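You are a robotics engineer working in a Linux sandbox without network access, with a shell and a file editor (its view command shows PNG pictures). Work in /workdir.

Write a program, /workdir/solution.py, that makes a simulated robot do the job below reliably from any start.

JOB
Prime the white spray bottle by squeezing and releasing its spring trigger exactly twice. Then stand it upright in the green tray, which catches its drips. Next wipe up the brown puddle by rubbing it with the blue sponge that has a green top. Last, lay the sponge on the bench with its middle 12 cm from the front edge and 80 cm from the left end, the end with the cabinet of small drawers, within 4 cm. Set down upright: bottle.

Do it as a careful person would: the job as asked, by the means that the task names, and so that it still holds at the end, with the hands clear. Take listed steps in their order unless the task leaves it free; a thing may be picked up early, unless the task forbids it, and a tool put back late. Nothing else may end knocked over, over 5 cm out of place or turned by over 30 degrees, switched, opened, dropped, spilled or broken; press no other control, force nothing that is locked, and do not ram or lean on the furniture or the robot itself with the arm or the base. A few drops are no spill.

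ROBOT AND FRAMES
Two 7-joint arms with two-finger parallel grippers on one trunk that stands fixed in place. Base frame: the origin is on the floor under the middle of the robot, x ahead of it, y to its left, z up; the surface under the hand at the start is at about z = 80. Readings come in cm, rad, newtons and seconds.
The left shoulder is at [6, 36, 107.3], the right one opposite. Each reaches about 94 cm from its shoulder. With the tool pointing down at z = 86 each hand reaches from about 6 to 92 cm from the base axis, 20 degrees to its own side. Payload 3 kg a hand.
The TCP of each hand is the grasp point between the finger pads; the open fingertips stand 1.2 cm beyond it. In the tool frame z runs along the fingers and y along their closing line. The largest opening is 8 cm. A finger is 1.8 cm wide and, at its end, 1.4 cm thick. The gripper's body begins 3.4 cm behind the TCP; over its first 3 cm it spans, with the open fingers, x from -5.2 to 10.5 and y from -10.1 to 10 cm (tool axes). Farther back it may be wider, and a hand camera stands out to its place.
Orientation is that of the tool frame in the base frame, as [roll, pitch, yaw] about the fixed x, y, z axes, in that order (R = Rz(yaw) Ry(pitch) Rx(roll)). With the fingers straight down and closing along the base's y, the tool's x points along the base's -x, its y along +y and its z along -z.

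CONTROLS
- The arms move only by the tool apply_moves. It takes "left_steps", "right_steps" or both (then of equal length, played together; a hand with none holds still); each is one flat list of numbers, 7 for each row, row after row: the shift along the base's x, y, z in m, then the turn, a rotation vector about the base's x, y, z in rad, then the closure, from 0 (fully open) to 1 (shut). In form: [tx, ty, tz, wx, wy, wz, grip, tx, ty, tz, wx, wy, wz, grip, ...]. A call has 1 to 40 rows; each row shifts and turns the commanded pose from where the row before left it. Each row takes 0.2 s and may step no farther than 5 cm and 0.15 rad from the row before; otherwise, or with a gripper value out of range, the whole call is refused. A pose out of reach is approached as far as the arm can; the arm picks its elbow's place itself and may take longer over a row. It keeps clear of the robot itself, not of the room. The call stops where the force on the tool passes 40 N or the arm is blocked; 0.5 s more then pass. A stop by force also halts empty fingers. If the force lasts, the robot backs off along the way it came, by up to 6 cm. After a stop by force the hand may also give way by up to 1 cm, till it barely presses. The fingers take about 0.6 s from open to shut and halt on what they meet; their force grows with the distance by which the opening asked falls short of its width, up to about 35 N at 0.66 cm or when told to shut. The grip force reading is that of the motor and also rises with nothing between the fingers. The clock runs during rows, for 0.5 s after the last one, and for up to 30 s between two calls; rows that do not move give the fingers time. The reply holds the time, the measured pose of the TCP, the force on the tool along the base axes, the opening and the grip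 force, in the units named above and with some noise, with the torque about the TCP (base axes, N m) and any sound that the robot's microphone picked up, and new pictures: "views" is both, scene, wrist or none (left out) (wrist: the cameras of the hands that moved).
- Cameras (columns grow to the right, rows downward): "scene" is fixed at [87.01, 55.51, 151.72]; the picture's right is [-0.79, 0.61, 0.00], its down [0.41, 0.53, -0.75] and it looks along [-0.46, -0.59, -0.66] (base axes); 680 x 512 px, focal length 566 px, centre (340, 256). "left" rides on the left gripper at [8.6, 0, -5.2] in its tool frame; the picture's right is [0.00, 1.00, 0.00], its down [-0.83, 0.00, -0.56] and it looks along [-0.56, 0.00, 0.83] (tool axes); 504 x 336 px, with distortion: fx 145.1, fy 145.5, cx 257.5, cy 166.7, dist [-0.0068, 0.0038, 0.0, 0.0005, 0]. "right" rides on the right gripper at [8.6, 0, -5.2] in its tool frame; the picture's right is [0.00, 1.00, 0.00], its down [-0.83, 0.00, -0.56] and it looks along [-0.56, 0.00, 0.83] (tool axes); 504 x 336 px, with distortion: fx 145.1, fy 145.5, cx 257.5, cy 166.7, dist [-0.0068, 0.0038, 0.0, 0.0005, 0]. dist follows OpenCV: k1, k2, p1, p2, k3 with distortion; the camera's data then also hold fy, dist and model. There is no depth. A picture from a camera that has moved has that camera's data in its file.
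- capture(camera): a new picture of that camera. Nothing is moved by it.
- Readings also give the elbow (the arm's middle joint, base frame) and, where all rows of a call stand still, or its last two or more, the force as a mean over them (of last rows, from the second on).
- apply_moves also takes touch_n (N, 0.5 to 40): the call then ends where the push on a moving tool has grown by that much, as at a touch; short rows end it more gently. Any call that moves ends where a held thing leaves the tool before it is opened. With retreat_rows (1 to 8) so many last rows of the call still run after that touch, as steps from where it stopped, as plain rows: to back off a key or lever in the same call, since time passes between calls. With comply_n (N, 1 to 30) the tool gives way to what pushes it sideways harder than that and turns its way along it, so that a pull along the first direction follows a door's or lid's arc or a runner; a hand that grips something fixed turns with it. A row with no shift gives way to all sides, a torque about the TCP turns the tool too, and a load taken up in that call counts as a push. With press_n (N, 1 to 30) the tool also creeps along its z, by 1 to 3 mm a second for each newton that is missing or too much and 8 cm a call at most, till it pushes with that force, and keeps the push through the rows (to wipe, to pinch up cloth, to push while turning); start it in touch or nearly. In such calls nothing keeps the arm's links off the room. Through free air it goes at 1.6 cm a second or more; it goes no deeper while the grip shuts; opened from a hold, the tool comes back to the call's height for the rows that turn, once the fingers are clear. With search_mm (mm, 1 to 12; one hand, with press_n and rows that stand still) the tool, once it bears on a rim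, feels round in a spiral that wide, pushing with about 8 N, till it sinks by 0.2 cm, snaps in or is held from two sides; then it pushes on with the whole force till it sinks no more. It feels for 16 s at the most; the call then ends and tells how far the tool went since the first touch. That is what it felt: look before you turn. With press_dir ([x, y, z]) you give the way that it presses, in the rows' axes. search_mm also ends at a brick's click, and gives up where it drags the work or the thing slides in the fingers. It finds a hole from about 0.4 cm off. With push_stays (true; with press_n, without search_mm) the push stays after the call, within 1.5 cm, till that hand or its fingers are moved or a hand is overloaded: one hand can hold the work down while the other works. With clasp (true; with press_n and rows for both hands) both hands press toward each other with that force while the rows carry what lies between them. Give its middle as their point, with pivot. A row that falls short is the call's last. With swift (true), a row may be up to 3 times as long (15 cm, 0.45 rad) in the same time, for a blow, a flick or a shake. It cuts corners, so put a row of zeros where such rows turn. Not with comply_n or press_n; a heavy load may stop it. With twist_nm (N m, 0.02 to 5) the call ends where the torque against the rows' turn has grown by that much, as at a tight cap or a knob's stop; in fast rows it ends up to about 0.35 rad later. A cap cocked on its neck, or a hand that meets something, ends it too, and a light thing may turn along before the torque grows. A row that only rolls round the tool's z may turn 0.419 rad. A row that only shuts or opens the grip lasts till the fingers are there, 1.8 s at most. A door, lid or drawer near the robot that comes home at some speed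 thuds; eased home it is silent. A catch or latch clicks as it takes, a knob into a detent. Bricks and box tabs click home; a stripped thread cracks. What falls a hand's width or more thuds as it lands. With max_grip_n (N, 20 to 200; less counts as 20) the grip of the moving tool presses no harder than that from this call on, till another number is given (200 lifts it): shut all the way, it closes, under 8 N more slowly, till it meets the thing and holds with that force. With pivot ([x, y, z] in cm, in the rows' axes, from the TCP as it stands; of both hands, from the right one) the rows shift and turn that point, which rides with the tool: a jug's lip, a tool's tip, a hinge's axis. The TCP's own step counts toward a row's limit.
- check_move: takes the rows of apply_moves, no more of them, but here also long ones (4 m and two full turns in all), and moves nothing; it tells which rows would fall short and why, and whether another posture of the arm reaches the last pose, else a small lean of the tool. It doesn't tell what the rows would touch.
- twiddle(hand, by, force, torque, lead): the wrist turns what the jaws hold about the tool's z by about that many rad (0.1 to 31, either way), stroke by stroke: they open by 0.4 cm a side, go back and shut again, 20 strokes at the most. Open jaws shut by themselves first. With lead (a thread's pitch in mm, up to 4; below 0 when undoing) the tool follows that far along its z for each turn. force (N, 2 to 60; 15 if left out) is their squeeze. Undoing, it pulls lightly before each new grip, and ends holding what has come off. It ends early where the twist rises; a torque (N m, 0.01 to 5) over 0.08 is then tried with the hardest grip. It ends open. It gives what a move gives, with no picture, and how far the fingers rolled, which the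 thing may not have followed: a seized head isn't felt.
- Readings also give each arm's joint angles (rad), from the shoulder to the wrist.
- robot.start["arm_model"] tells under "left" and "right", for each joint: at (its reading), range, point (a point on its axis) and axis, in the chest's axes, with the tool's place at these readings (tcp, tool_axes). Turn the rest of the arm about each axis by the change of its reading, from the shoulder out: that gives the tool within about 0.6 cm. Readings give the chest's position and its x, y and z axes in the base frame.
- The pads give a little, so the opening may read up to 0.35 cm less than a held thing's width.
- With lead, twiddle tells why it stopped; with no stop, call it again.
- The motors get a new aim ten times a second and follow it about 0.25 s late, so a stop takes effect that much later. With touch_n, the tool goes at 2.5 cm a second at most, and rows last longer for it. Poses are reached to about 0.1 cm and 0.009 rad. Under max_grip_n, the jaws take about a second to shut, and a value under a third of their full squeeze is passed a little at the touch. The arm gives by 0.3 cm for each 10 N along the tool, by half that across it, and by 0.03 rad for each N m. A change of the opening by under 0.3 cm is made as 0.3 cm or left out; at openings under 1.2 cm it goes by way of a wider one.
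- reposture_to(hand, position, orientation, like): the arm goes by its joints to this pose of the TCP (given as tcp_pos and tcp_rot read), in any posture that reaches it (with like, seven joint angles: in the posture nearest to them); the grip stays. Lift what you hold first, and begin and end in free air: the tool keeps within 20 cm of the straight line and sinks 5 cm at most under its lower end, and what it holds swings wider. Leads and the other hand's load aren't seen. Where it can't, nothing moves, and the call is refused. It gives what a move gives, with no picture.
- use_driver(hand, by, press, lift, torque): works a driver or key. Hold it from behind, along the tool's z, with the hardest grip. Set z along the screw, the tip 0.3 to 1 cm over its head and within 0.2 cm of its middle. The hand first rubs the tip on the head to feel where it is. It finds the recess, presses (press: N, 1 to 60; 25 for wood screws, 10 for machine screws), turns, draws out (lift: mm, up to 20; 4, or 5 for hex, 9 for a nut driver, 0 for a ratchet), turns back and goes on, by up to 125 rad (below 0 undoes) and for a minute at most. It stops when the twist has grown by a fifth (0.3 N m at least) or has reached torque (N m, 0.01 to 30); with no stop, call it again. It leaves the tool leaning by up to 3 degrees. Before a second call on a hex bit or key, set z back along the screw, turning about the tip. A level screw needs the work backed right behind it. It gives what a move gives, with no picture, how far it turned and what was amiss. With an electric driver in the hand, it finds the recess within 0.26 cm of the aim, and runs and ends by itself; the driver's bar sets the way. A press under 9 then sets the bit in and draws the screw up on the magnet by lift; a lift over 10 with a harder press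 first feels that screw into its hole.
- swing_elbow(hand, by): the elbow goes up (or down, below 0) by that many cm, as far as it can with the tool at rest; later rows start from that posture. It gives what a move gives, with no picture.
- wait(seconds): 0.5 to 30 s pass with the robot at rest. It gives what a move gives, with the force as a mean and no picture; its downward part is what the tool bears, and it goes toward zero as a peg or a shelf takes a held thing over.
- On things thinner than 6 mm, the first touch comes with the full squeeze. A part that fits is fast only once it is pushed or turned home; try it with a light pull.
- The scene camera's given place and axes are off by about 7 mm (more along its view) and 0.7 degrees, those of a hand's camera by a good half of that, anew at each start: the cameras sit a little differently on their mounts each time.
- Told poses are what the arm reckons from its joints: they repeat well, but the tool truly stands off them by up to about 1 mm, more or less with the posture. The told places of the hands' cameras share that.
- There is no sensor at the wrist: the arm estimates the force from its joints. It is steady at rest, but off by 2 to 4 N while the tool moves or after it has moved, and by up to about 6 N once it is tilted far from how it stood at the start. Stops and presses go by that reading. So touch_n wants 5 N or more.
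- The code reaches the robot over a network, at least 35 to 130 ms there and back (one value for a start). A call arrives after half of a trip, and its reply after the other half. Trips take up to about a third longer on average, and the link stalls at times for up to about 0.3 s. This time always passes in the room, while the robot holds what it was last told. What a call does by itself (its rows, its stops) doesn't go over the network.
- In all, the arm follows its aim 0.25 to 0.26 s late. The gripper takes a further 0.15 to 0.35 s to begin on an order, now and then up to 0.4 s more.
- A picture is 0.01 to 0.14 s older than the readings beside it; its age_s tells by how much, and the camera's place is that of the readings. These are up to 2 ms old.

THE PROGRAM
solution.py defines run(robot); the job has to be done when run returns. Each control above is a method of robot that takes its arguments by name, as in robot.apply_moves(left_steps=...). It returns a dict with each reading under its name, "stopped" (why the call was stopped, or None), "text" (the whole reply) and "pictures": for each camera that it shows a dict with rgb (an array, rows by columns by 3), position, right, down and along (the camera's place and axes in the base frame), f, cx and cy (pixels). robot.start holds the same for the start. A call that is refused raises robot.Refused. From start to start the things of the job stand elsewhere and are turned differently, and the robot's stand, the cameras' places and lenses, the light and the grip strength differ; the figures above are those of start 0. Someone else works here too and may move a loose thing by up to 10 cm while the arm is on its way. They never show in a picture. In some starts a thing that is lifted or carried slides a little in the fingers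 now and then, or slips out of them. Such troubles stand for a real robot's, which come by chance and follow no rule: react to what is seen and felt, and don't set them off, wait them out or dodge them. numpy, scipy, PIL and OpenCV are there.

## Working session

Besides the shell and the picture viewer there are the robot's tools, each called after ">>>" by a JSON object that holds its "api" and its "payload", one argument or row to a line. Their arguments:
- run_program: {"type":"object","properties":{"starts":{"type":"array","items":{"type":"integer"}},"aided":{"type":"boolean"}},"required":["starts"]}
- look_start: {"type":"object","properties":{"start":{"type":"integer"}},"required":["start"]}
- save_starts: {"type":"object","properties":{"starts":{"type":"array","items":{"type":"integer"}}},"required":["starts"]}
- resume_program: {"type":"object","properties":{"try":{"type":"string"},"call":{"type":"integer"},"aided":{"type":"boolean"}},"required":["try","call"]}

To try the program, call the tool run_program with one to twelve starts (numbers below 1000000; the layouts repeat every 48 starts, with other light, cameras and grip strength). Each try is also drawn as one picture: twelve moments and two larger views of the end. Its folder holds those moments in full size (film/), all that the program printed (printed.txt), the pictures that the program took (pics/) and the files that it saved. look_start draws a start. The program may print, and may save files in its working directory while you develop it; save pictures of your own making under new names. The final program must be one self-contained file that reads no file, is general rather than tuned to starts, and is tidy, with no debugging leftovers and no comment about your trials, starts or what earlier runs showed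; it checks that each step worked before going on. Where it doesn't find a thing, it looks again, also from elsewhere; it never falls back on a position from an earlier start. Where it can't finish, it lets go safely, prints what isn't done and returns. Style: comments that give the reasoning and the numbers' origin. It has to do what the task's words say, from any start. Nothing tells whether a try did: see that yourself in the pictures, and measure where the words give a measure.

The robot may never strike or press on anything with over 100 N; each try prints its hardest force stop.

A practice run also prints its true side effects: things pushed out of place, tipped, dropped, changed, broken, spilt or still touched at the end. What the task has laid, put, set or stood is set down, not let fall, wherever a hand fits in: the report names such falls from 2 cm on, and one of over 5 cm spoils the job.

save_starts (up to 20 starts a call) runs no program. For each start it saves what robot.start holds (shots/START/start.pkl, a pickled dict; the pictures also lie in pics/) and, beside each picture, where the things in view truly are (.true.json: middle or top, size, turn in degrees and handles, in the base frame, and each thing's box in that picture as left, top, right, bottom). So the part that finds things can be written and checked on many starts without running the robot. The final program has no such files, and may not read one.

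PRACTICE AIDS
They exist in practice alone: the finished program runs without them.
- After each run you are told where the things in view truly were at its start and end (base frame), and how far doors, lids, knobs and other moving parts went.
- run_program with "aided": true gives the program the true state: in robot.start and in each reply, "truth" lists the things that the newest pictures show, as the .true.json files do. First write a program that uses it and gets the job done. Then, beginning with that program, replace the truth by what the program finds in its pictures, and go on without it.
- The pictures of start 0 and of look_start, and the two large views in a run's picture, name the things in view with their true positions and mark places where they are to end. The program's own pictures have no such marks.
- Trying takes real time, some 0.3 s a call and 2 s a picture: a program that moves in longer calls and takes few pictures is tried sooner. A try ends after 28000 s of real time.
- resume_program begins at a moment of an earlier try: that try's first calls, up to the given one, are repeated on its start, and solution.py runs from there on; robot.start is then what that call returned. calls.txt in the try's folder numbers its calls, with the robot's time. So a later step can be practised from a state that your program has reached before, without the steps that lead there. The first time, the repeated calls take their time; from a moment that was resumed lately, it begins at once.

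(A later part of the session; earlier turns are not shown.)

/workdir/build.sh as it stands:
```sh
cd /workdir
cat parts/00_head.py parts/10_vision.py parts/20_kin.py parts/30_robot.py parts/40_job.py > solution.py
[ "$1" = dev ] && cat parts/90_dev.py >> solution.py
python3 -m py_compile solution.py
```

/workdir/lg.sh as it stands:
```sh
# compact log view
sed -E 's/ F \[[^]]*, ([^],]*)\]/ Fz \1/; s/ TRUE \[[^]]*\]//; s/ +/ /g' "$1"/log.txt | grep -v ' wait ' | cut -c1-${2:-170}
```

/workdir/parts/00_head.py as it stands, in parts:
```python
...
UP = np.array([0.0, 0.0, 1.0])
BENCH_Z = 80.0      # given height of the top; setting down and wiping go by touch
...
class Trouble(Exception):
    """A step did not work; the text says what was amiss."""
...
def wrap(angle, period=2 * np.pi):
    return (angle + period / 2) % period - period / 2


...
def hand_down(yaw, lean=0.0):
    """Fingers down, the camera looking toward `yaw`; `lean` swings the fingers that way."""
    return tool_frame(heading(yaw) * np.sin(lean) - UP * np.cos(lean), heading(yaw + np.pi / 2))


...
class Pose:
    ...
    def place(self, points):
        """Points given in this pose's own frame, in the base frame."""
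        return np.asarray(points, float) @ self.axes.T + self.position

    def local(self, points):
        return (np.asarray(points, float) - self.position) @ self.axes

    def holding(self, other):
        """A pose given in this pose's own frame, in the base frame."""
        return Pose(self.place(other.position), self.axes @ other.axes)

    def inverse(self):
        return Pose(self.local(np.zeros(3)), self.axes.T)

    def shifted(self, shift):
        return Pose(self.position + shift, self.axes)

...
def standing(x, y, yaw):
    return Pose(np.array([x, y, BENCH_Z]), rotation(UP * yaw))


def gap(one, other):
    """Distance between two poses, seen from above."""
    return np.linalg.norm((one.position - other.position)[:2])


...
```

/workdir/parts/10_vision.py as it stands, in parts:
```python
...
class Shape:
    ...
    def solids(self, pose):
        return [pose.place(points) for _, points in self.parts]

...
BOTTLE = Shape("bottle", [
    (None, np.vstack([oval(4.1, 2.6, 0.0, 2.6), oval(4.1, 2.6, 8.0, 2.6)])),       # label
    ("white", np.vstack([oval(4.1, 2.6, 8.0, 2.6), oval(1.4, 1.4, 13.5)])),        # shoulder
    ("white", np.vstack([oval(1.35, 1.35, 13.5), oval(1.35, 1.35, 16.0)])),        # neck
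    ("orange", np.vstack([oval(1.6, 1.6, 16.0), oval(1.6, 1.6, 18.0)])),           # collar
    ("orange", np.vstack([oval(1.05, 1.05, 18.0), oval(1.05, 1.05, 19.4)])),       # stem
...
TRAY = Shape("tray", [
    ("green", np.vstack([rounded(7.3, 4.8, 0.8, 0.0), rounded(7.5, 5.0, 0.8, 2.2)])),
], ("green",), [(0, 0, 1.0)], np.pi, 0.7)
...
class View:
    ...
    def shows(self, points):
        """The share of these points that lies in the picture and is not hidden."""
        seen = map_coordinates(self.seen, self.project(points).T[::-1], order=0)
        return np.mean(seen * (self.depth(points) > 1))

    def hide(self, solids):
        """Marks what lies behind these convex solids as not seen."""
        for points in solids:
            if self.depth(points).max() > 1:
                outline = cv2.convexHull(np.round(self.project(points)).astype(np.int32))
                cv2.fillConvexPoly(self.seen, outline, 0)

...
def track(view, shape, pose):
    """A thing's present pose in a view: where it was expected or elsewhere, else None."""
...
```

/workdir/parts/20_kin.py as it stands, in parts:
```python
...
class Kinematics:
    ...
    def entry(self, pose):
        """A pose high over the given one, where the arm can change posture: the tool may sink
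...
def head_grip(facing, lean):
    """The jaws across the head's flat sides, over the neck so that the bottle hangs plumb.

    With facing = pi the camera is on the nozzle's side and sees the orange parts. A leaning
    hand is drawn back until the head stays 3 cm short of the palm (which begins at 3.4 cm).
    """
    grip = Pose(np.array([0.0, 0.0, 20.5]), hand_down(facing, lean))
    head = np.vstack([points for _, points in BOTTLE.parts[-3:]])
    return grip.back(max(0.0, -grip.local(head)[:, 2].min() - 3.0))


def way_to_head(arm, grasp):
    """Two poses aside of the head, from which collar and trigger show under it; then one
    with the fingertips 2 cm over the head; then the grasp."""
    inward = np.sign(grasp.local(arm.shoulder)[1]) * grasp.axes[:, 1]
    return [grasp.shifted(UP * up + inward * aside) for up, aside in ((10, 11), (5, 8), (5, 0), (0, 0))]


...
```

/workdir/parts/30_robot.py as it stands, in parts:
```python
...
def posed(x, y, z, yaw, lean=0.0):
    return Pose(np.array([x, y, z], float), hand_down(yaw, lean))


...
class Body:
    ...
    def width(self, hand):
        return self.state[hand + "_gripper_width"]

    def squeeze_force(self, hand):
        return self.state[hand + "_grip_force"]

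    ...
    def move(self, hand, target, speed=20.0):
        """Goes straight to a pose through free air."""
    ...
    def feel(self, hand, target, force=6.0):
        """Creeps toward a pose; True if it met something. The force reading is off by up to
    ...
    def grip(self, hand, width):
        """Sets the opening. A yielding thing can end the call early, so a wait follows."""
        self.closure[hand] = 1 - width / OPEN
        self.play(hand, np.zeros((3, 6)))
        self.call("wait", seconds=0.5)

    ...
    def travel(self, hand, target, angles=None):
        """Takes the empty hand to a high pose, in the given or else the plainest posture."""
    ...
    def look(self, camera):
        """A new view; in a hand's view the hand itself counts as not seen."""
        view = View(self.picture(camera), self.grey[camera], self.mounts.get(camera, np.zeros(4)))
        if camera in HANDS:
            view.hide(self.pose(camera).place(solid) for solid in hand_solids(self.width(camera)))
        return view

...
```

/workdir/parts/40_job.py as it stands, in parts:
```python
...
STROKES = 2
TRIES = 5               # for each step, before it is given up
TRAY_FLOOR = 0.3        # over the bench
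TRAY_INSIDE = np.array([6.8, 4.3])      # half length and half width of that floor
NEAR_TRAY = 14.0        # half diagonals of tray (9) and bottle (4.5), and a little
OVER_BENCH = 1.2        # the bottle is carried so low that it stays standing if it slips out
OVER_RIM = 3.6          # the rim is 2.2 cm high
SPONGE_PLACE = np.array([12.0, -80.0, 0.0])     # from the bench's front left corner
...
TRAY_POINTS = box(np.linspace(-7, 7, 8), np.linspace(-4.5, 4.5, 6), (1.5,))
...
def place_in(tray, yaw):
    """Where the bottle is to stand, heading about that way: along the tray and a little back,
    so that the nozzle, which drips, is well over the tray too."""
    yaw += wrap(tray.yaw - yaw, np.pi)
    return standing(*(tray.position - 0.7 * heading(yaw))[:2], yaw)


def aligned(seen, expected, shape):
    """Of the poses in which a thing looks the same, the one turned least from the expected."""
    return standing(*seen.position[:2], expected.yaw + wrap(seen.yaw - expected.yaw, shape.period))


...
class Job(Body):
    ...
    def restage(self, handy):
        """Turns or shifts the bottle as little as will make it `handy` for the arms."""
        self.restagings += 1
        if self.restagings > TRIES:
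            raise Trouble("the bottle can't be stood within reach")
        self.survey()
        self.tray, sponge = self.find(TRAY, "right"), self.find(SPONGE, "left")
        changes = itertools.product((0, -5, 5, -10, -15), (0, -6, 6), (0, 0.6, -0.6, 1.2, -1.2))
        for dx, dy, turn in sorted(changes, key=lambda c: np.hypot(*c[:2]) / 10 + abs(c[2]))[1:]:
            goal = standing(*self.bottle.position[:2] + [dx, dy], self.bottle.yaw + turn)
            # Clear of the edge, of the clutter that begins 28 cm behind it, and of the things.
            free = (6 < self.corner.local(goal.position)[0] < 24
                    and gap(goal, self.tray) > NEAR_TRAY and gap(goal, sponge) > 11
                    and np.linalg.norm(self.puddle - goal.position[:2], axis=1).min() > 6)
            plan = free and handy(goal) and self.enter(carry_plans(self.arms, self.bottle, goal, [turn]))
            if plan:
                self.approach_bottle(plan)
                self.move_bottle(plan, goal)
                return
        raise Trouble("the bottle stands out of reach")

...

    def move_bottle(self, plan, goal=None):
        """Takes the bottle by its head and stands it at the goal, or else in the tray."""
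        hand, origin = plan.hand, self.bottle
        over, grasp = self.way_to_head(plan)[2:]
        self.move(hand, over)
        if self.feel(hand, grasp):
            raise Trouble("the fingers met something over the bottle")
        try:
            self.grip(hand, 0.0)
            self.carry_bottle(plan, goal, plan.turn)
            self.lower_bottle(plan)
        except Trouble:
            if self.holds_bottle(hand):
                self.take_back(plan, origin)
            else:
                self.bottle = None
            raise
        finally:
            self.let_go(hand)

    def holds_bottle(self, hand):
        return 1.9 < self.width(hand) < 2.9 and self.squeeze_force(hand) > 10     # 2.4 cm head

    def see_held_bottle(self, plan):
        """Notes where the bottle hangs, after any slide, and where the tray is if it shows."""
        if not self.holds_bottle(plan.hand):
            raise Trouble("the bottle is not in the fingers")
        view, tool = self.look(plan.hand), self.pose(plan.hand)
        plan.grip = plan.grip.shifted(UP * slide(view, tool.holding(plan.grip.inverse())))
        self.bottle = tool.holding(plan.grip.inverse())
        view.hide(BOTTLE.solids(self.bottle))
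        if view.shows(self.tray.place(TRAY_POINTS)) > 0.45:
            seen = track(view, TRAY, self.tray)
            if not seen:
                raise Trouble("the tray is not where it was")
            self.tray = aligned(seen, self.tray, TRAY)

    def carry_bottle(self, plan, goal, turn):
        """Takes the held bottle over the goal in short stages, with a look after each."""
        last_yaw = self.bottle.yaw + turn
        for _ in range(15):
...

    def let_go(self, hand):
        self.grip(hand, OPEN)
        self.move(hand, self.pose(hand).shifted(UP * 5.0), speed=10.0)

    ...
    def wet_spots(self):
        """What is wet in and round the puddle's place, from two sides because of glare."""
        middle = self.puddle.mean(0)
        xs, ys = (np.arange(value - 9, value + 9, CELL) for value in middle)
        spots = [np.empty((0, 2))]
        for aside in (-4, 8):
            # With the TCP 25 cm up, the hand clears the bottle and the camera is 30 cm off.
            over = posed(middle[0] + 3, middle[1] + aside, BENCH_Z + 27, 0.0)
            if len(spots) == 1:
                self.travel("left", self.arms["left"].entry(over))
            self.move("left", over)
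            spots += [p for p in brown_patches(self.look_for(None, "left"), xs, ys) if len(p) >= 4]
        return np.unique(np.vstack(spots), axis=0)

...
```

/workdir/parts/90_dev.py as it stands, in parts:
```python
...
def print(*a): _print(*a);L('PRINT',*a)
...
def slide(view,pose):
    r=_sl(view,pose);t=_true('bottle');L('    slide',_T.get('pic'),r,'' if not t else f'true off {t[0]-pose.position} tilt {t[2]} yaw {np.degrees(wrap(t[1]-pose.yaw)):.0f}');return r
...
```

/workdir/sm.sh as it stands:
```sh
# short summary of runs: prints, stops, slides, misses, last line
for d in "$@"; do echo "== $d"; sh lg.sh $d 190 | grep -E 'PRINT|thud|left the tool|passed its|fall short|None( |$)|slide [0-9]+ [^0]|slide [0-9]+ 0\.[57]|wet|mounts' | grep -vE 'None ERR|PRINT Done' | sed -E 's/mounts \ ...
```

>>> {"api": "run_program", "payload": {
  "starts": [21,16,9,7,13,26],
  "aided": true
}}

```text
start 21: the program ran to its end; ended at 227 s after 145 calls; force stops 0; side effects: none; picture: runs/014_start21/film.png
truly, at the start (base frame, cm): bench cleaner bottle trigger middle [79.3, -15.8, 98.0], turned to -0.0 degrees (shut 0.0, open 20.0); bench cleaner bottle middle [80.2, -18.7, 91.2], turned -73.0 degrees; passed parts tray top [69.0, -25.2, 80.3], turned 86.0 degrees; sponge middle [77.0, 20.0, 81.6]; workbench front strip top [72.5, 20.0, 80.0], turned -90.0 degrees; passed parts tray middle [69.0, -25.2, 81.1], turned 86.0 degrees
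truly, at the end (base frame, cm): bench cleaner bottle trigger middle [68.8, -28.7, 98.4], turned to -0.0 degrees (shut 0.0, open 20.0); bench cleaner bottle middle [69.0, -25.6, 91.6], turned 86.0 degrees; passed parts tray top [69.0, -25.2, 80.3], turned 86.0 degrees; sponge middle [71.8, 29.8, 81.6]; workbench front strip top [72.5, 20.0, 80.0], turned -90.0 degrees
truly, parts that move: bench cleaner bottle trigger turns from 0 (shut) to 20 (open) degrees: -0 at the start, -0 to 20 on the way, -0 at the end; number two servo shaft turns from -90 (shut) to 90 (open) degrees: 20 at the start, 20 to 20 on the way, 20 at the end
Done.

start 16: the program ran to its end; ended at 192 s after 118 calls; force stops 0; side effects: none; picture: runs/014_start16/film.png
truly, at the start (base frame, cm): bench cleaner bottle trigger middle [82.8, -5.9, 98.0], turned to -0.0 degrees (shut 0.0, open 20.0); bench cleaner bottle middle [79.7, -6.1, 91.2], turned -177.0 degrees; passed parts tray top [72.1, -22.0, 80.3], turned 130.0 degrees; sponge middle [72.0, 25.0, 81.6]; workbench front strip top [67.5, 25.0, 80.0], turned -90.0 degrees; passed parts tray middle [72.1, -22.0, 81.1], turned 130.0 degrees; splitter board middle [86.5, 2.5, 80.4], turned -102.0 degrees; soldering iron middle [97.3, -28.0, 84.0], turned -90.0 degrees
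truly, at the end (base frame, cm): bench cleaner bottle trigger middle [74.3, -24.6, 98.4], turned to -0.0 degrees (shut 0.0, open 20.0); bench cleaner bottle middle [72.4, -22.2, 91.6], turned 129.0 degrees; passed parts tray top [72.1, -22.0, 80.3], turned 130.0 degrees; sponge middle [67.0, 34.2, 81.6]; workbench front strip top [67.5, 25.0, 80.0], turned -90.0 degrees
truly, parts that move: bench cleaner bottle trigger turns from 0 (shut) to 20 (open) degrees: -0 at the start, -0 to 20 on the way, -0 at the end; soldering station switch turns from 0 (shut) to 24 (open) degrees: -0 at the start, -0 to -0 on the way, -0 at the end; heat dial turns from 0 (shut) to 270 (open) degrees: 0 at the start, 0 to 0 on the way, 0 at the end; number two servo shaft turns from -90 (shut) to 90 (open) degrees: 20 at the start, 20 to 20 on the way, 20 at the end
Done.

start 9: the program ran to its end; ended at 199 s after 125 calls; force stops 0; side effects: none; picture: runs/014_start9/film.png
truly, at the start (base frame, cm): bench cleaner bottle trigger middle [71.7, -11.3, 98.0], turned to -0.0 degrees (shut 0.0, open 20.0); bench cleaner bottle middle [70.2, -14.0, 91.2], turned -119.0 degrees; passed parts tray top [66.8, -44.9, 80.3], turned -137.0 degrees; sponge middle [77.0, 20.0, 81.6]; workbench front strip top [72.5, 20.0, 80.0], turned -90.0 degrees; passed parts tray middle [66.8, -44.9, 81.1], turned -137.0 degrees; power bank middle [91.1, 23.7, 80.7], turned -84.0 degrees; cable tie middle [91.6, 11.5, 80.2], turned 91.0 degrees
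truly, at the end (base frame, cm): bench cleaner bottle trigger middle [70.7, -40.9, 98.4], turned to -0.0 degrees (shut 0.0, open 20.0); bench cleaner bottle middle [68.5, -43.0, 91.6], turned -137.0 degrees; passed parts tray top [66.8, -44.9, 80.3], turned -137.0 degrees; sponge middle [71.9, 30.0, 81.6]; workbench front strip top [72.5, 20.0, 80.0], turned -90.0 degrees
truly, parts that move: bench cleaner bottle trigger turns from 0 (shut) to 20 (open) degrees: -0 at the start, -0 to 20 on the way, -0 at the end; number two servo shaft turns from -90 (shut) to 90 (open) degrees: 20 at the start, 20 to 20 on the way, 20 at the end
Done.

start 7: the program ran to its end; ended at 256 s after 166 calls; force stops 0; side effects: none; picture: runs/014_start7/film.png
truly, at the start (base frame, cm): bench cleaner bottle trigger middle [52.5, -26.4, 98.0], turned to -0.0 degrees (shut 0.0, open 20.0); bench cleaner bottle middle [52.7, -29.5, 91.2], turned -86.0 degrees; passed parts tray top [65.6, -16.9, 80.3], turned -97.0 degrees; sponge middle [67.0, 15.0, 81.6]; workbench front strip top [62.5, 15.0, 80.0], turned -90.0 degrees; power bank middle [81.1, 18.7, 80.7], turned -85.0 degrees; passed parts tray middle [65.6, -16.9, 81.1], turned -97.0 degrees; cable tie middle [81.6, 6.5, 80.2], turned 91.0 degrees; small nylon gear middle [83.0, 37.0, 80.4], turned -90.0 degrees; big speed controller middle [88.5, 22.9, 80.5], turned -63.0 degrees; number two micro servo middle [88.5, 14.8, 80.6], turned -39.0 degrees; brass standoff middle [79.7, 43.3, 80.2], turned -50.0 degrees; servo lead middle [86.7, 8.7, 80.3]; soldering iron middle [92.3, -38.0, 84.0], turned -90.0 degrees; signal lead middle [92.7, 21.7, 80.3]
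truly, at the end (base frame, cm): bench cleaner bottle trigger middle [65.3, -20.4, 98.4], turned to -0.0 degrees (shut 0.0, open 20.0); bench cleaner bottle middle [65.7, -17.4, 91.6], turned 83.0 degrees; passed parts tray top [65.6, -16.9, 80.3], turned -97.0 degrees; sponge middle [62.2, 25.1, 81.6]; workbench front strip top [62.5, 15.0, 80.0], turned -90.0 degrees; power bank middle [81.1, 18.7, 80.7], turned -85.0 degrees
truly, parts that move: bench cleaner bottle trigger turns from 0 (shut) to 20 (open) degrees: -0 at the start, -0 to 20 on the way, -0 at the end; number two servo shaft turns from -90 (shut) to 90 (open) degrees: 20 at the start, 20 to 20 on the way, 20 at the end
stand_in_tray: the right hand was stopped in row 5 (right hand): the held thing left the tool; the commanded pose is now the measured one
Done.

start 13: the program ran to its end; ended at 194 s after 125 calls; force stops 0; side effects: none; picture: runs/014_start13/film.png
truly, at the start (base frame, cm): bench cleaner bottle trigger middle [79.6, 8.5, 98.0], turned to -0.0 degrees (shut 0.0, open 20.0); bench cleaner bottle middle [78.9, 5.5, 91.2], turned -104.0 degrees; passed parts tray top [67.3, -19.1, 80.3], turned 30.0 degrees; sponge middle [72.0, 20.0, 81.6]; workbench front strip top [67.5, 20.0, 80.0], turned -90.0 degrees; passed parts tray middle [67.3, -19.1, 81.1], turned 30.0 degrees; wire offcut middle [85.0, -21.1, 80.1], turned -80.0 degrees; wire offcut middle [88.5, -23.1, 80.1], turned -30.0 degrees; splitter board middle [86.5, -2.5, 80.4], turned -102.0 degrees; splitter board middle [94.0, -10.0, 80.4], turned -82.0 degrees; soldering iron middle [97.3, -33.0, 84.0], turned -90.0 degrees; cable tie middle [86.6, 11.5, 80.2], turned 91.0 degrees
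truly, at the end (base frame, cm): bench cleaner bottle trigger middle [70.0, -17.8, 98.4], turned to -0.0 degrees (shut 0.0, open 20.0); bench cleaner bottle middle [67.3, -19.3, 91.6], turned -150.0 degrees; passed parts tray top [67.3, -19.1, 80.3], turned 30.0 degrees; sponge middle [67.0, 30.1, 81.6]; workbench front strip top [67.5, 20.0, 80.0], turned -90.0 degrees
truly, parts that move: bench cleaner bottle trigger turns from 0 (shut) to 20 (open) degrees: -0 at the start, -0 to 20 on the way, -0 at the end; number two servo shaft turns from -90 (shut) to 90 (open) degrees: 20 at the start, 20 to 20 on the way, 20 at the end
Done.

start 26: the program ran to its end; ended at 240 s after 153 calls; force stops 0; side effects: none; picture: runs/014_start26/film.png
truly, at the start (base frame, cm): bench cleaner bottle trigger middle [54.2, -17.1, 98.0], turned to -0.0 degrees (shut 0.0, open 20.0); bench cleaner bottle middle [53.8, -20.2, 91.2], turned -98.0 degrees; passed parts tray top [67.6, -29.6, 80.3], turned 112.0 degrees; sponge middle [67.3, 13.8, 81.6]; workbench front strip top [62.5, 15.0, 80.0], turned -90.0 degrees; passed parts tray middle [67.6, -29.6, 81.1], turned 112.0 degrees; power bank middle [81.1, 18.7, 80.7], turned -85.0 degrees; small nylon gear middle [83.0, 37.0, 80.4], turned -90.0 degrees; wire offcut middle [80.0, -26.1, 80.1], turned -80.0 degrees; brass standoff middle [79.7, 43.3, 80.2], turned -50.0 degrees; cable tie middle [81.6, 6.5, 80.2], turned 91.0 degrees; big speed controller middle [88.5, 22.9, 80.5], turned -63.0 degrees; number two micro servo middle [88.5, 14.8, 80.6], turned -39.0 degrees; servo lead middle [86.7, 8.7, 80.3]; splitter board middle [81.5, -7.5, 80.4], turned -102.0 degrees; signal lead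 middle [92.7, 21.7, 80.3]
truly, at the end (base frame, cm): bench cleaner bottle trigger middle [66.0, -25.2, 98.4], turned to -0.0 degrees (shut 0.0, open 20.0); bench cleaner bottle middle [67.1, -28.0, 91.6], turned -68.0 degrees; passed parts tray top [67.6, -29.6, 80.3], turned 112.0 degrees; sponge middle [61.8, 25.1, 81.6]; workbench front strip top [62.5, 15.0, 80.0], turned -90.0 degrees; power bank middle [81.1, 18.7, 80.7], turned -85.0 degrees
truly, parts that move: bench cleaner bottle trigger turns from 0 (shut) to 20 (open) degrees: -0 at the start, -0 to 20 on the way, -0 at the end; number two servo shaft turns from -90 (shut) to 90 (open) degrees: 20 at the start, 20 to 20 on the way, 20 at the end
Done.
```

```bash
cd /workdir && sh sm.sh runs/014_*; sh lg.sh runs/014_start9 150 | grep -A32 -m1 'move_bottle/grip' | grep -v track; sh lg.sh runs/014_start7 150 | grep -B8 -A14 -m1 'left the tool'
```

```text
== runs/014_start13
81 113.6 _w/wet_spots/travel repos l [61.98, 9.38, 120.02] Fz 1.0 w 8.0 g 0.2 
82 116.3 _w/wet_spots/move apply l [68.51, 5.95, 107.01] Fz 1.4 w 8.0 g 0.2 
84 118.1 _w/wet_spots/move apply l [68.58, 18.13, 107.05] Fz 0.0 w 8.0 g 0.0 
 wet 85 (2662, ([65.6 , 9.86]))
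114 178.2 wet_spots/travel/rise apply l [66.94, 30.17, 106.28] Fz 0.2 w 8.0 g 0.1 
116 183.4 _w/wet_spots/travel repos l [61.94, 9.25, 120.02] Fz 1.0 w 8.0 g 0.1 
117 185.4 _w/wet_spots/move apply l [68.54, 6.06, 106.97] Fz 0.9 w 8.0 g 0.0 
120 188.5 _w/wet_spots/travel repos l [65.63, 18.95, 119.98] Fz 0.2 w 8.0 g 0.1 
121 190.5 _w/wet_spots/move apply l [68.59, 18.05, 107.02] Fz 2.5 w 8.0 g 0.1 
 wet 122 (0, '')
corner (([ 55. , 110.15, 80. ]), (0.0)) clicks 2 strokes 2 puddle (([61.5, 5.5]), ([69.75, 14.5 ])) cpu 9.573108157
== runs/014_start16
74 108.9 _w/wet_spots/travel repos l [63.35, 12.54, 120.0] Fz -0.7 w 8.01 g 0.0 
75 110.9 _w/wet_spots/move apply l [68.43, 10.57, 107.0] Fz -0.5 w 8.01 g 0.1 
77 112.8 _w/wet_spots/move apply l [68.37, 22.54, 107.05] Fz -0.3 w 8.01 g 0.1 
 wet 78 (2663, ([65.48, 14.68]))
107 174.5 wet_spots/travel/rise apply l [67.01, 34.37, 106.2] Fz 0.6 w 7.98 g 0.1 
109 180.1 _w/wet_spots/travel repos l [63.4, 12.55, 119.98] Fz 0.2 w 7.98 g 0.1 
110 182.1 _w/wet_spots/move apply l [68.41, 10.48, 107.01] Fz -1.5 w 7.98 g 0.0 
113 186.0 _w/wet_spots/travel repos l [66.59, 22.91, 120.0] Fz 0.0 w 7.98 g 0.0 
114 188.8 _w/wet_spots/move apply l [68.38, 22.47, 106.99] Fz -0.9 w 7.98 g 0.1 
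 wet 115 (0, '')
corner (([ 55. , 114.35, 80. ]), (0.0)) clicks 2 strokes 2 puddle (([61.25, 10. ]), ([69.5 , 18.75])) cpu 7.928597566999999
== runs/014_start21
100 144.0 _w/wet_spots/travel repos l [62.73, 10.95, 120.02] Fz 1.3 w 8.01 g 0.0 
101 146.9 _w/wet_spots/move apply l [73.54, 5.84, 106.97] Fz 1.2 w 8.01 g 0.1 
103 148.9 _w/wet_spots/move apply l [73.6, 17.96, 107.0] Fz -0.1 w 8.01 g 0.0 
 wet 104 (2655, ([70.59, 9.79]))
134 210.2 wet_spots/travel/rise apply l [71.74, 29.9, 106.26] Fz -0.2 w 7.94 g 0.0 
136 215.4 _w/wet_spots/travel repos l [62.71, 10.78, 120.0] Fz 0.1 w 7.94 g 0.0 
137 217.6 _w/wet_spots/move apply l [73.53, 5.97, 107.0] Fz 1.0 w 7.94 g 0.0 
140 221.5 _w/wet_spots/travel repos l [65.92, 19.88, 120.03] Fz 0.5 w 7.94 g 0.1 
141 224.2 _w/wet_spots/move apply l [73.56, 18.06, 106.99] Fz 1.8 w 7.94 g 0.0 
 wet 142 (0, '')
corner (([ 59.8 , 109.89, 80. ]), (0.0)) clicks 2 strokes 2 puddle (([66.55, 5.5 ]), ([74.55, 14.25])) cpu 8.274944073
== runs/014_start26
 slide 31 1.75 true off [ 0.05 0.46 -1.28] tilt 1 yaw -0
 slide 88 1.0 true off [-0.33 1.18 -1.22] tilt 3 yaw -0
108 151.3 _w/wet_spots/travel repos l [59.06, 3.91, 120.01] Fz 0.0 w 7.99 g 0.1 
109 154.1 _w/wet_spots/move apply l [63.22, 1.06, 107.04] Fz 0.8 w 7.99 g 0.1 
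111 156.1 _w/wet_spots/move apply l [63.18, 13.15, 107.0] Fz -0.1 w 7.99 g 0.0 
 wet 112 (2643, ([60.4 , 4.85]))
142 221.4 wet_spots/travel/rise apply l [61.65, 25.24, 106.25] Fz 0.2 w 7.96 g 0.0 
144 226.7 _w/wet_spots/travel repos l [58.97, 3.73, 120.0] Fz 1.3 w 7.96 g 0.0 
145 228.7 _w/wet_spots/move apply l [63.3, 1.2, 106.96] Fz 2.2 w 7.96 g 0.0 
148 232.7 _w/wet_spots/travel repos l [63.29, 13.11, 120.02] Fz 1.3 w 7.96 g 0.0 
149 235.4 _w/wet_spots/move apply l [63.19, 13.2, 107.02] Fz -0.1 w 7.96 g 0.0 
 wet 150 (0, '')
corner (([ 49.8 , 105.19, 80. ]), (0.0)) clicks 2 strokes 2 puddle (([56.3, 1. ]), ([64.3 , 9.25])) cpu 8.090623540000001
== runs/014_start7
 slide 83 1.0 true off [-0.02 -0.15 -1.41] tilt 0 yaw 0
84 116.4 move_bottle/carry_bottle/move apply r [60.18, -29.76, 105.17] Fz -0.3 w 0.0 g 22.1 stopped in row 5 (right hand): the held thing left the tool; the commanded pose is now the
PRINT stand_in_tray: the right hand was stopped in row 5 (right hand): the held thing left the tool; the commanded pose is now the measured one
122 172.8 _w/wet_spots/travel repos l [58.99, 3.89, 119.93] Fz -2.6 w 7.99 g 0.1 
123 175.5 _w/wet_spots/move apply l [63.65, 0.72, 107.06] Fz 0.4 w 7.99 g 0.0 
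125 177.4 _w/wet_spots/move apply l [63.61, 13.02, 106.95] Fz -1.4 w 7.99 g 0.0 
 wet 126 (2678, ([60.62, 4.72]))
155 238.5 wet_spots/travel/rise apply l [62.17, 25.18, 106.19] Fz -2.3 w 7.99 g 0.0 
157 243.9 _w/wet_spots/travel repos l [58.96, 3.73, 119.98] Fz -1.4 w 7.99 g 0.1 
158 245.9 _w/wet_spots/move apply l [63.6, 0.95, 107.02] Fz -1.6 w 7.99 g 0.0 
161 249.8 _w/wet_spots/travel repos l [63.57, 12.84, 120.02] Fz -1.4 w 7.99 g 0.1 
162 252.5 _w/wet_spots/move apply l [63.71, 13.01, 107.02] Fz -2.1 w 7.99 g 0.1 
 wet 163 (0, '')
corner (([ 50.2 , 105.24, 80. ]), (0.0)) clicks 2 strokes 2 puddle (([56.7 , 0.75]), ([64.7 , 9.25])) cpu 11.28880638
== runs/014_start9
 slide 54 0.75 true off [ 1.24 1.77 -1.14] tilt 3 yaw 0
81 111.9 _w/wet_spots/travel repos l [62.65, 10.73, 119.96] Fz -0.5 w 7.99 g 0.0 
82 114.2 _w/wet_spots/move apply l [73.5, 5.87, 107.07] Fz 0.0 w 7.99 g 0.1 
84 116.3 _w/wet_spots/move apply l [73.51, 17.79, 106.96] Fz 0.5 w 7.99 g 0.0 
 wet 85 (2640, ([70.6 , 9.77]))
114 180.7 wet_spots/travel/rise apply l [71.78, 30.2, 106.22] Fz 0.4 w 7.99 g 0.2 
116 186.1 _w/wet_spots/travel repos l [62.61, 10.68, 119.99] Fz 0.6 w 7.99 g 0.0 
117 188.4 _w/wet_spots/move apply l [73.48, 5.82, 106.95] Fz 0.1 w 7.99 g 0.0 
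120 192.6 _w/wet_spots/travel repos l [65.9, 19.7, 119.95] Fz -0.6 w 7.99 g 0.0 
121 195.4 _w/wet_spots/move apply l [73.45, 18.02, 107.09] Fz 0.0 w 7.99 g 0.1 
 wet 122 (0, '')
corner (([ 59.8 , 110.14, 80. ]), (0.0)) clicks 2 strokes 2 puddle (([66.55, 5.5 ]), ([74.55, 14. ])) cpu 6.034138724
49 66.9 stand_in_tray/move_bottle/grip apply r [69.87, -14.49, 100.53] Fz 1.1 w 2.39 g 31.2 
 slide 51 0.0 true off [ 0.01 0.05 -0.08] tilt 0 yaw 0
52 69.4 move_bottle/carry_bottle/move apply r [69.87, -14.44, 101.75] Fz -5.8 w 2.39 g 31.4 
53 72.2 move_bottle/carry_bottle/move apply r [68.36, -26.33, 101.79] Fz 3.0 w 2.39 g 31.1 
 slide 54 0.75 true off [ 1.24 1.77 -1.14] tilt 3 yaw 0
55 73.4 move_bottle/carry_bottle/move apply r [68.32, -26.35, 102.08] Fz -5.5 w 2.39 g 31.0 
56 75.0 move_bottle/carry_bottle/move apply r [67.75, -31.21, 102.71] Fz -5.7 w 2.39 g 31.1 
 slide 57 0.0 true off [ 1.41 1.75 -0.41] tilt 2 yaw 1
58 76.6 move_bottle/carry_bottle/move apply r [67.73, -31.26, 104.8] Fz -6.2 w 2.39 g 31.7 
59 79.8 move_bottle/carry_bottle/move apply r [65.93, -45.26, 104.91] Fz -5.6 w 2.39 g 31.4 
 slide 60 0.0 true off [ 1.53 1.63 -0.41] tilt 2 yaw 1
61 82.3 move_bottle/lower_bottle/feel apply r [65.99, -45.32, 102.2] Fz -4.5 w 2.39 g 30.6 stopped in row 7 (right hand): the force on the tool change
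62 83.5 move_bottle/lower_bottle/feel apply r [65.98, -45.27, 102.2] Fz -3.7 w 2.39 g 31.2 stopped in row 3 (right hand): the force on the tool change
63 85.3 move_bottle/let_go/grip apply r [65.98, -45.25, 102.19] Fz 1.0 w 7.99 g 0.0 
65 88.1 move_bottle/let_go/move apply r [65.97, -45.28, 107.19] Fz -0.9 w 7.99 g 0.1 
66 90.1 travel/rise/move apply r [65.92, -45.22, 119.92] Fz -0.3 w 7.99 g 0.0 
67 92.5 stand_in_tray/find/travel repos r [65.01, -22.02, 119.99] Fz -0.2 w 7.99 g 0.2 
 search 68 tray [ 66.58 -45.18 80. ] yaw 42 tilt 0 m 0.77 None ERR [-0.22 -0.28 0. ] -1
69 95.8 stand_in_tray/enter/travel repos r [58.68, -37.17, 120.05] Fz -0.5 w 7.99 g 0.1 
70 check every row is in reach
71 97.5 stand_in_tray/approach_bottle/move apply r [58.67, -37.22, 110.43] Fz 0.4 w 7.99 g 0.1 
73 99.4 stand_in_tray/approach_bottle/move apply r [62.86, -37.68, 105.55] Fz 0.3 w 7.99 g 0.0 
75 101.6 stand_in_tray/rise/move apply r [62.79, -37.62, 119.95] Fz 0.1 w 7.99 g 0.0 
76 103.9 survey/take_turn/travel repos r [42.12, -58.01, 119.93] Fz 0.0 w 7.99 g 0.1 
77 107.6 wipe/survey/travel repos l [60.01, 72.0, 119.96] Fz 0.6 w 7.99 g 0.1 
79 110.4 wipe/survey/travel repos l [60.07, 20.07, 120.0] Fz 0.3 w 7.99 g 0.1 
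81 111.9 _w/wet_spots/travel repos l [62.65, 10.73, 119.96] Fz -0.5 w 7.99 g 0.0 
82 114.2 _w/wet_spots/move apply l [73.5, 5.87, 107.07] Fz 0.0 w 7.99 g 0.1 
84 116.3 _w/wet_spots/move apply l [73.51, 17.79, 106.96] Fz 0.5 w 7.99 g 0.0 
 track 80 tray [ 65.76 -17.07 80. ] yaw 83 tilt 0 m 0.97 None ERR [ 0.16 -0.17 0. ] 0
81 112.3 move_bottle/carry_bottle/move apply r [58.33, -33.47, 101.95] Fz -6.5 w 2.38 g 30.3 
82 114.6 move_bottle/carry_bottle/move apply r [60.09, -29.78, 102.11] Fz 2.1 w 2.38 g 30.3 
 slide 83 1.0 true off [-0.02 -0.15 -1.41] tilt 0 yaw 0
 track 83 tray [ 65.75 -16.96 80. ] yaw 83 tilt 0 m 0.97 None ERR [ 0.15 -0.06 0. ] -0
84 116.4 move_bottle/carry_bottle/move apply r [60.18, -29.76, 105.17] Fz -0.3 w 0.0 g 22.1 stopped in row 5 (right hand): the held thing left the too
85 118.2 move_bottle/let_go/grip apply r [60.18, -29.76, 105.17] Fz -0.3 w 7.99 g 0.1 
87 120.9 move_bottle/let_go/move apply r [60.13, -29.74, 110.22] Fz -1.4 w 7.99 g 0.1 
PRINT stand_in_tray: the right hand was stopped in row 5 (right hand): the held thing left the tool; the commanded pose is now the measured one
88 122.5 _run_code/rise/move apply r [60.11, -29.77, 119.98] Fz -0.5 w 7.99 g 0.0 
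89 123.9 find_bottle/find/travel repos r [65.03, -22.04, 120.02] Fz -0.5 w 7.99 g 0.0 
 search 90 bottle [ 60.49 -29.83 80. ] yaw 180 tilt 0 m 0.80 0 ERR [0.24 0.07 0.05] -0
 search 91 tray [ 65.8 -16.97 80. ] yaw 83 tilt 0 m 0.98 None ERR [ 0.2 -0.07 0. ] 0
92 127.3 stand_in_tray/enter/travel repos r [60.46, -40.71, 119.99] Fz -0.8 w 7.99 g 0.1 
93 check every row is in reach
94 129.8 stand_in_tray/approach_bottle/move apply r [60.45, -40.95, 110.47] Fz -0.1 w 7.99 g 0.0 
 track 95 bottle [ 60.6 -29.89 80. ] yaw 179 tilt 0 m 0.85 0 ERR [0.35 0.01 0.05] -1
96 131.3 stand_in_tray/approach_bottle/move apply r [60.54, -37.87, 105.56] Fz -0.3 w 7.99 g 0.1 
 track 97 bottle [ 60.55 -29.84 80. ] yaw 179 tilt 0 m 0.83 0 ERR [0.3 0.06 0.05] -1
98 133.1 stand_in_tray/move_bottle/move apply r [60.45, -29.88, 105.47] Fz 0.4 w 7.99 g 0.0 
99 136.1 stand_in_tray/move_bottle/feel apply r [60.55, -29.82, 100.56] Fz -0.5 w 7.99 g 0.1 
100 138.1 stand_in_tray/move_bottle/grip apply r [60.55, -29.82, 100.56] Fz -1.0 w 2.41 g 29.9 
 slide 102 0.25 true off [-0.34 -0.06 -0.11] tilt 0 yaw 0
```

```bash
cd /workdir && python3 - <<'E'
p='parts/40_job.py';s=open(p).read()
a=s.index("    def move_bottle(self");b=s.index("    def let_go(self")
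s=s[:a]+'''    def move_bottle(self, plan, goal=None):
        """Takes the bottle by its head and stands it at the goal, or else in the tray."""
        hand = plan.hand
        over, grasp = self.way_to_head(plan)[2:]
        self.move(hand, over)
        if self.feel(hand, grasp):
            raise Trouble("the fingers met something over the bottle")
        trail = []
        try:
            self.grip(hand, 0.0)
            self.carry_bottle(plan, goal, trail)
            # The tray's floor is 0.3 cm high and its rim 2.2 cm.
            if self.lower_bottle(plan) > 1.5:
                raise Trouble("the bottle came down on something")
        except Trouble:
            self.take_back(plan, trail)
            raise
        finally:
            self.let_go(hand)

    def holds_bottle(self, hand):
        return 1.9 < self.width(hand) < 2.9 and self.squeeze_force(hand) > 10     # 2.4 cm head

    def held_bottle(self, plan):
        if not self.holds_bottle(plan.hand):
            raise Trouble("the bottle is not in the fingers")
        return self.pose(plan.hand).holding(plan.grip.inverse())

    def see_held_bottle(self, plan):
        """Notes where the bottle hangs and, if it shows, where the tray is. Returns how far
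        the bottle has slid down in the fingers."""
        view = self.look(plan.hand)
        down = slide(view, self.held_bottle(plan))
        if down > 0.4:      # the fit tends to fall short by that much
            plan.grip = plan.grip.shifted(UP * (down + 0.4))
        self.bottle = self.held_bottle(plan)
        view.hide(BOTTLE.solids(self.bottle))
        if view.shows(self.tray.place(TRAY_POINTS)) > 0.45:
            seen = track(view, TRAY, self.tray)
            if not seen:
                raise Trouble("the tray is not where it was")
            self.tray = aligned(seen, self.tray, TRAY)
        return down

    def carry_bottle(self, plan, goal, trail):
        """Takes the held bottle over the goal in stages, with a look after each. `trail` gets
        the way back to the last place that had nothing under the bottle."""
        last_yaw, turn = self.bottle.yaw + plan.turn, plan.turn
        for _ in range(20):
            slid = self.see_held_bottle(plan) > 0.4
            here = standing(*self.bottle.position[:2], self.bottle.yaw)
            if not by_tray(here, self.tray):
                trail.clear()
                if slid:
                    raise Trouble("the bottle has slid in the fingers and needs a new grip")
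            target = goal or place_in(self.tray, last_yaw)
            turn += wrap(target.yaw - here.yaw - turn)
            if gap(here, target) < 0.5 and abs(turn) < 0.1:
                return
            there, height = next_stage(here, target, turn, self.tray)
            trail.append(here)
            if self.bottle.position[2] < BENCH_Z + height - 0.3:
                self.move(plan.hand, here.shifted(UP * height).holding(plan.grip), speed=8.0)
            self.move(plan.hand, there.shifted(UP * height).holding(plan.grip), speed=10.0)
            turn -= wrap(there.yaw - here.yaw)
        raise Trouble("the bottle could not be brought over its place")

    def lower_bottle(self, plan):
        """Lowers the bottle till it bears on something; returns how high over the bench."""
        hang = self.held_bottle(plan).position[2] - BENCH_Z
        self.feel(plan.hand, self.pose(plan.hand).shifted(-UP * (hang + 1.5)))
        bottle = self.held_bottle(plan)
        self.bottle = standing(*bottle.position[:2], bottle.yaw)
        return bottle.position[2] - BENCH_Z

    def take_back(self, plan, trail):
        """After a mishap, stands the bottle on a free spot if it is still in the fingers."""
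        try:
            here = self.held_bottle(plan)
            if here.position[2] > BENCH_Z + 1.5 or by_tray(here, self.tray):
                for pose in [standing(*here.position[:2], here.yaw), *trail[::-1]]:
                    self.move(plan.hand, pose.shifted(UP * (OVER_RIM + 0.7)).holding(plan.grip), speed=10.0)
        except Trouble as trouble:
            print(trouble)
        if self.holds_bottle(plan.hand):
            self.lower_bottle(plan)
        else:
            self.bottle = None

'''+s[b:]
s=s.replace('''def aligned(seen''','''def by_tray(bottle, tray):
    """Whether the bottle's foot is over the tray or within 1.5 cm of it."""
    foot = tray.local(bottle.place(BOTTLE.parts[0][1]))[:, :2]
    return bool((np.abs(foot) < TRAY_OUTSIDE + 1.5).all(1).any())


def next_stage(here, target, turn, tray):
    """The end of the next stage of a carry, and the height for it. The bottle goes low as far
    as it can; over the tray the stages are short, so that a slide is noticed before it harms."""
    count = int(max(gap(here, target), abs(turn) / 0.15)) + 1       # steps of 1 cm or 0.15 rad
    places = np.linspace(here.position, target.position, count + 1)
    poses = [standing(x, y, here.yaw + turn * n / count) for n, (x, y, _) in enumerate(places)]
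    clear = list(itertools.takewhile(lambda pose: not by_tray(pose, tray), poses[:13]))
    if len(clear) > 2 or len(clear) == len(poses):
        return clear[-1], OVER_BENCH
    return poses[:7][-1], OVER_RIM


def aligned(seen''')
s=s.replace('''NEAR_TRAY = 14.0        # half diagonals of tray (9) and bottle (4.5), and a little
''','''TRAY_OUTSIDE = np.array([7.5, 5.0])
''').replace("OVER_RIM = 3.6          # the rim is 2.2 cm high","OVER_RIM = 3.1          # the rim is 2.2 cm high")
s=s.replace("and gap(goal, self.tray) > NEAR_TRAY and gap(goal, sponge) > 11","and not by_tray(goal, self.tray) and gap(goal, sponge) > 11")
s=s.replace('''        for aside in (-4, 8):
            # With the TCP 25 cm up, the hand clears the bottle and the camera is 30 cm off.
            over = posed(middle[0] + 3, middle[1] + aside, BENCH_Z + 27, 0.0)
            if len(spots) == 1:
                self.travel("left", self.arms["left"].entry(over))
            self.move("left", over)
''','''        # With the TCP 27 cm up, the hand just clears the bottle.
        poses = [posed(middle[0] + 3, middle[1] + aside, BENCH_Z + 27, 0.0) for aside in (8, -4)]
        self.travel("left", self.arms["left"].entry(poses[0]))
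        for pose in poses:
            self.move("left", pose)
''')
s=s.replace("TRIES = 5 ","TRIES = 8 ")
open(p,'w').write(s)
p='parts/20_kin.py';s=open(p).read()
s=s.replace("np.array([0.0, 0.0, 20.5]), hand_down(facing, lean)","np.array([0.0, 0.0, 20.2]), hand_down(facing, lean)").replace("((10, 11), (5, 8), (5, 0), (0, 0))","((10, 11), (5.5, 8), (5.5, 0), (0, 0))")
open(p,'w').write(s)
E
sh build.sh dev; sed -i 's/|wet|mounts/| wet [0-9]|mounts/' sm.sh
```

```text
(no output)
```

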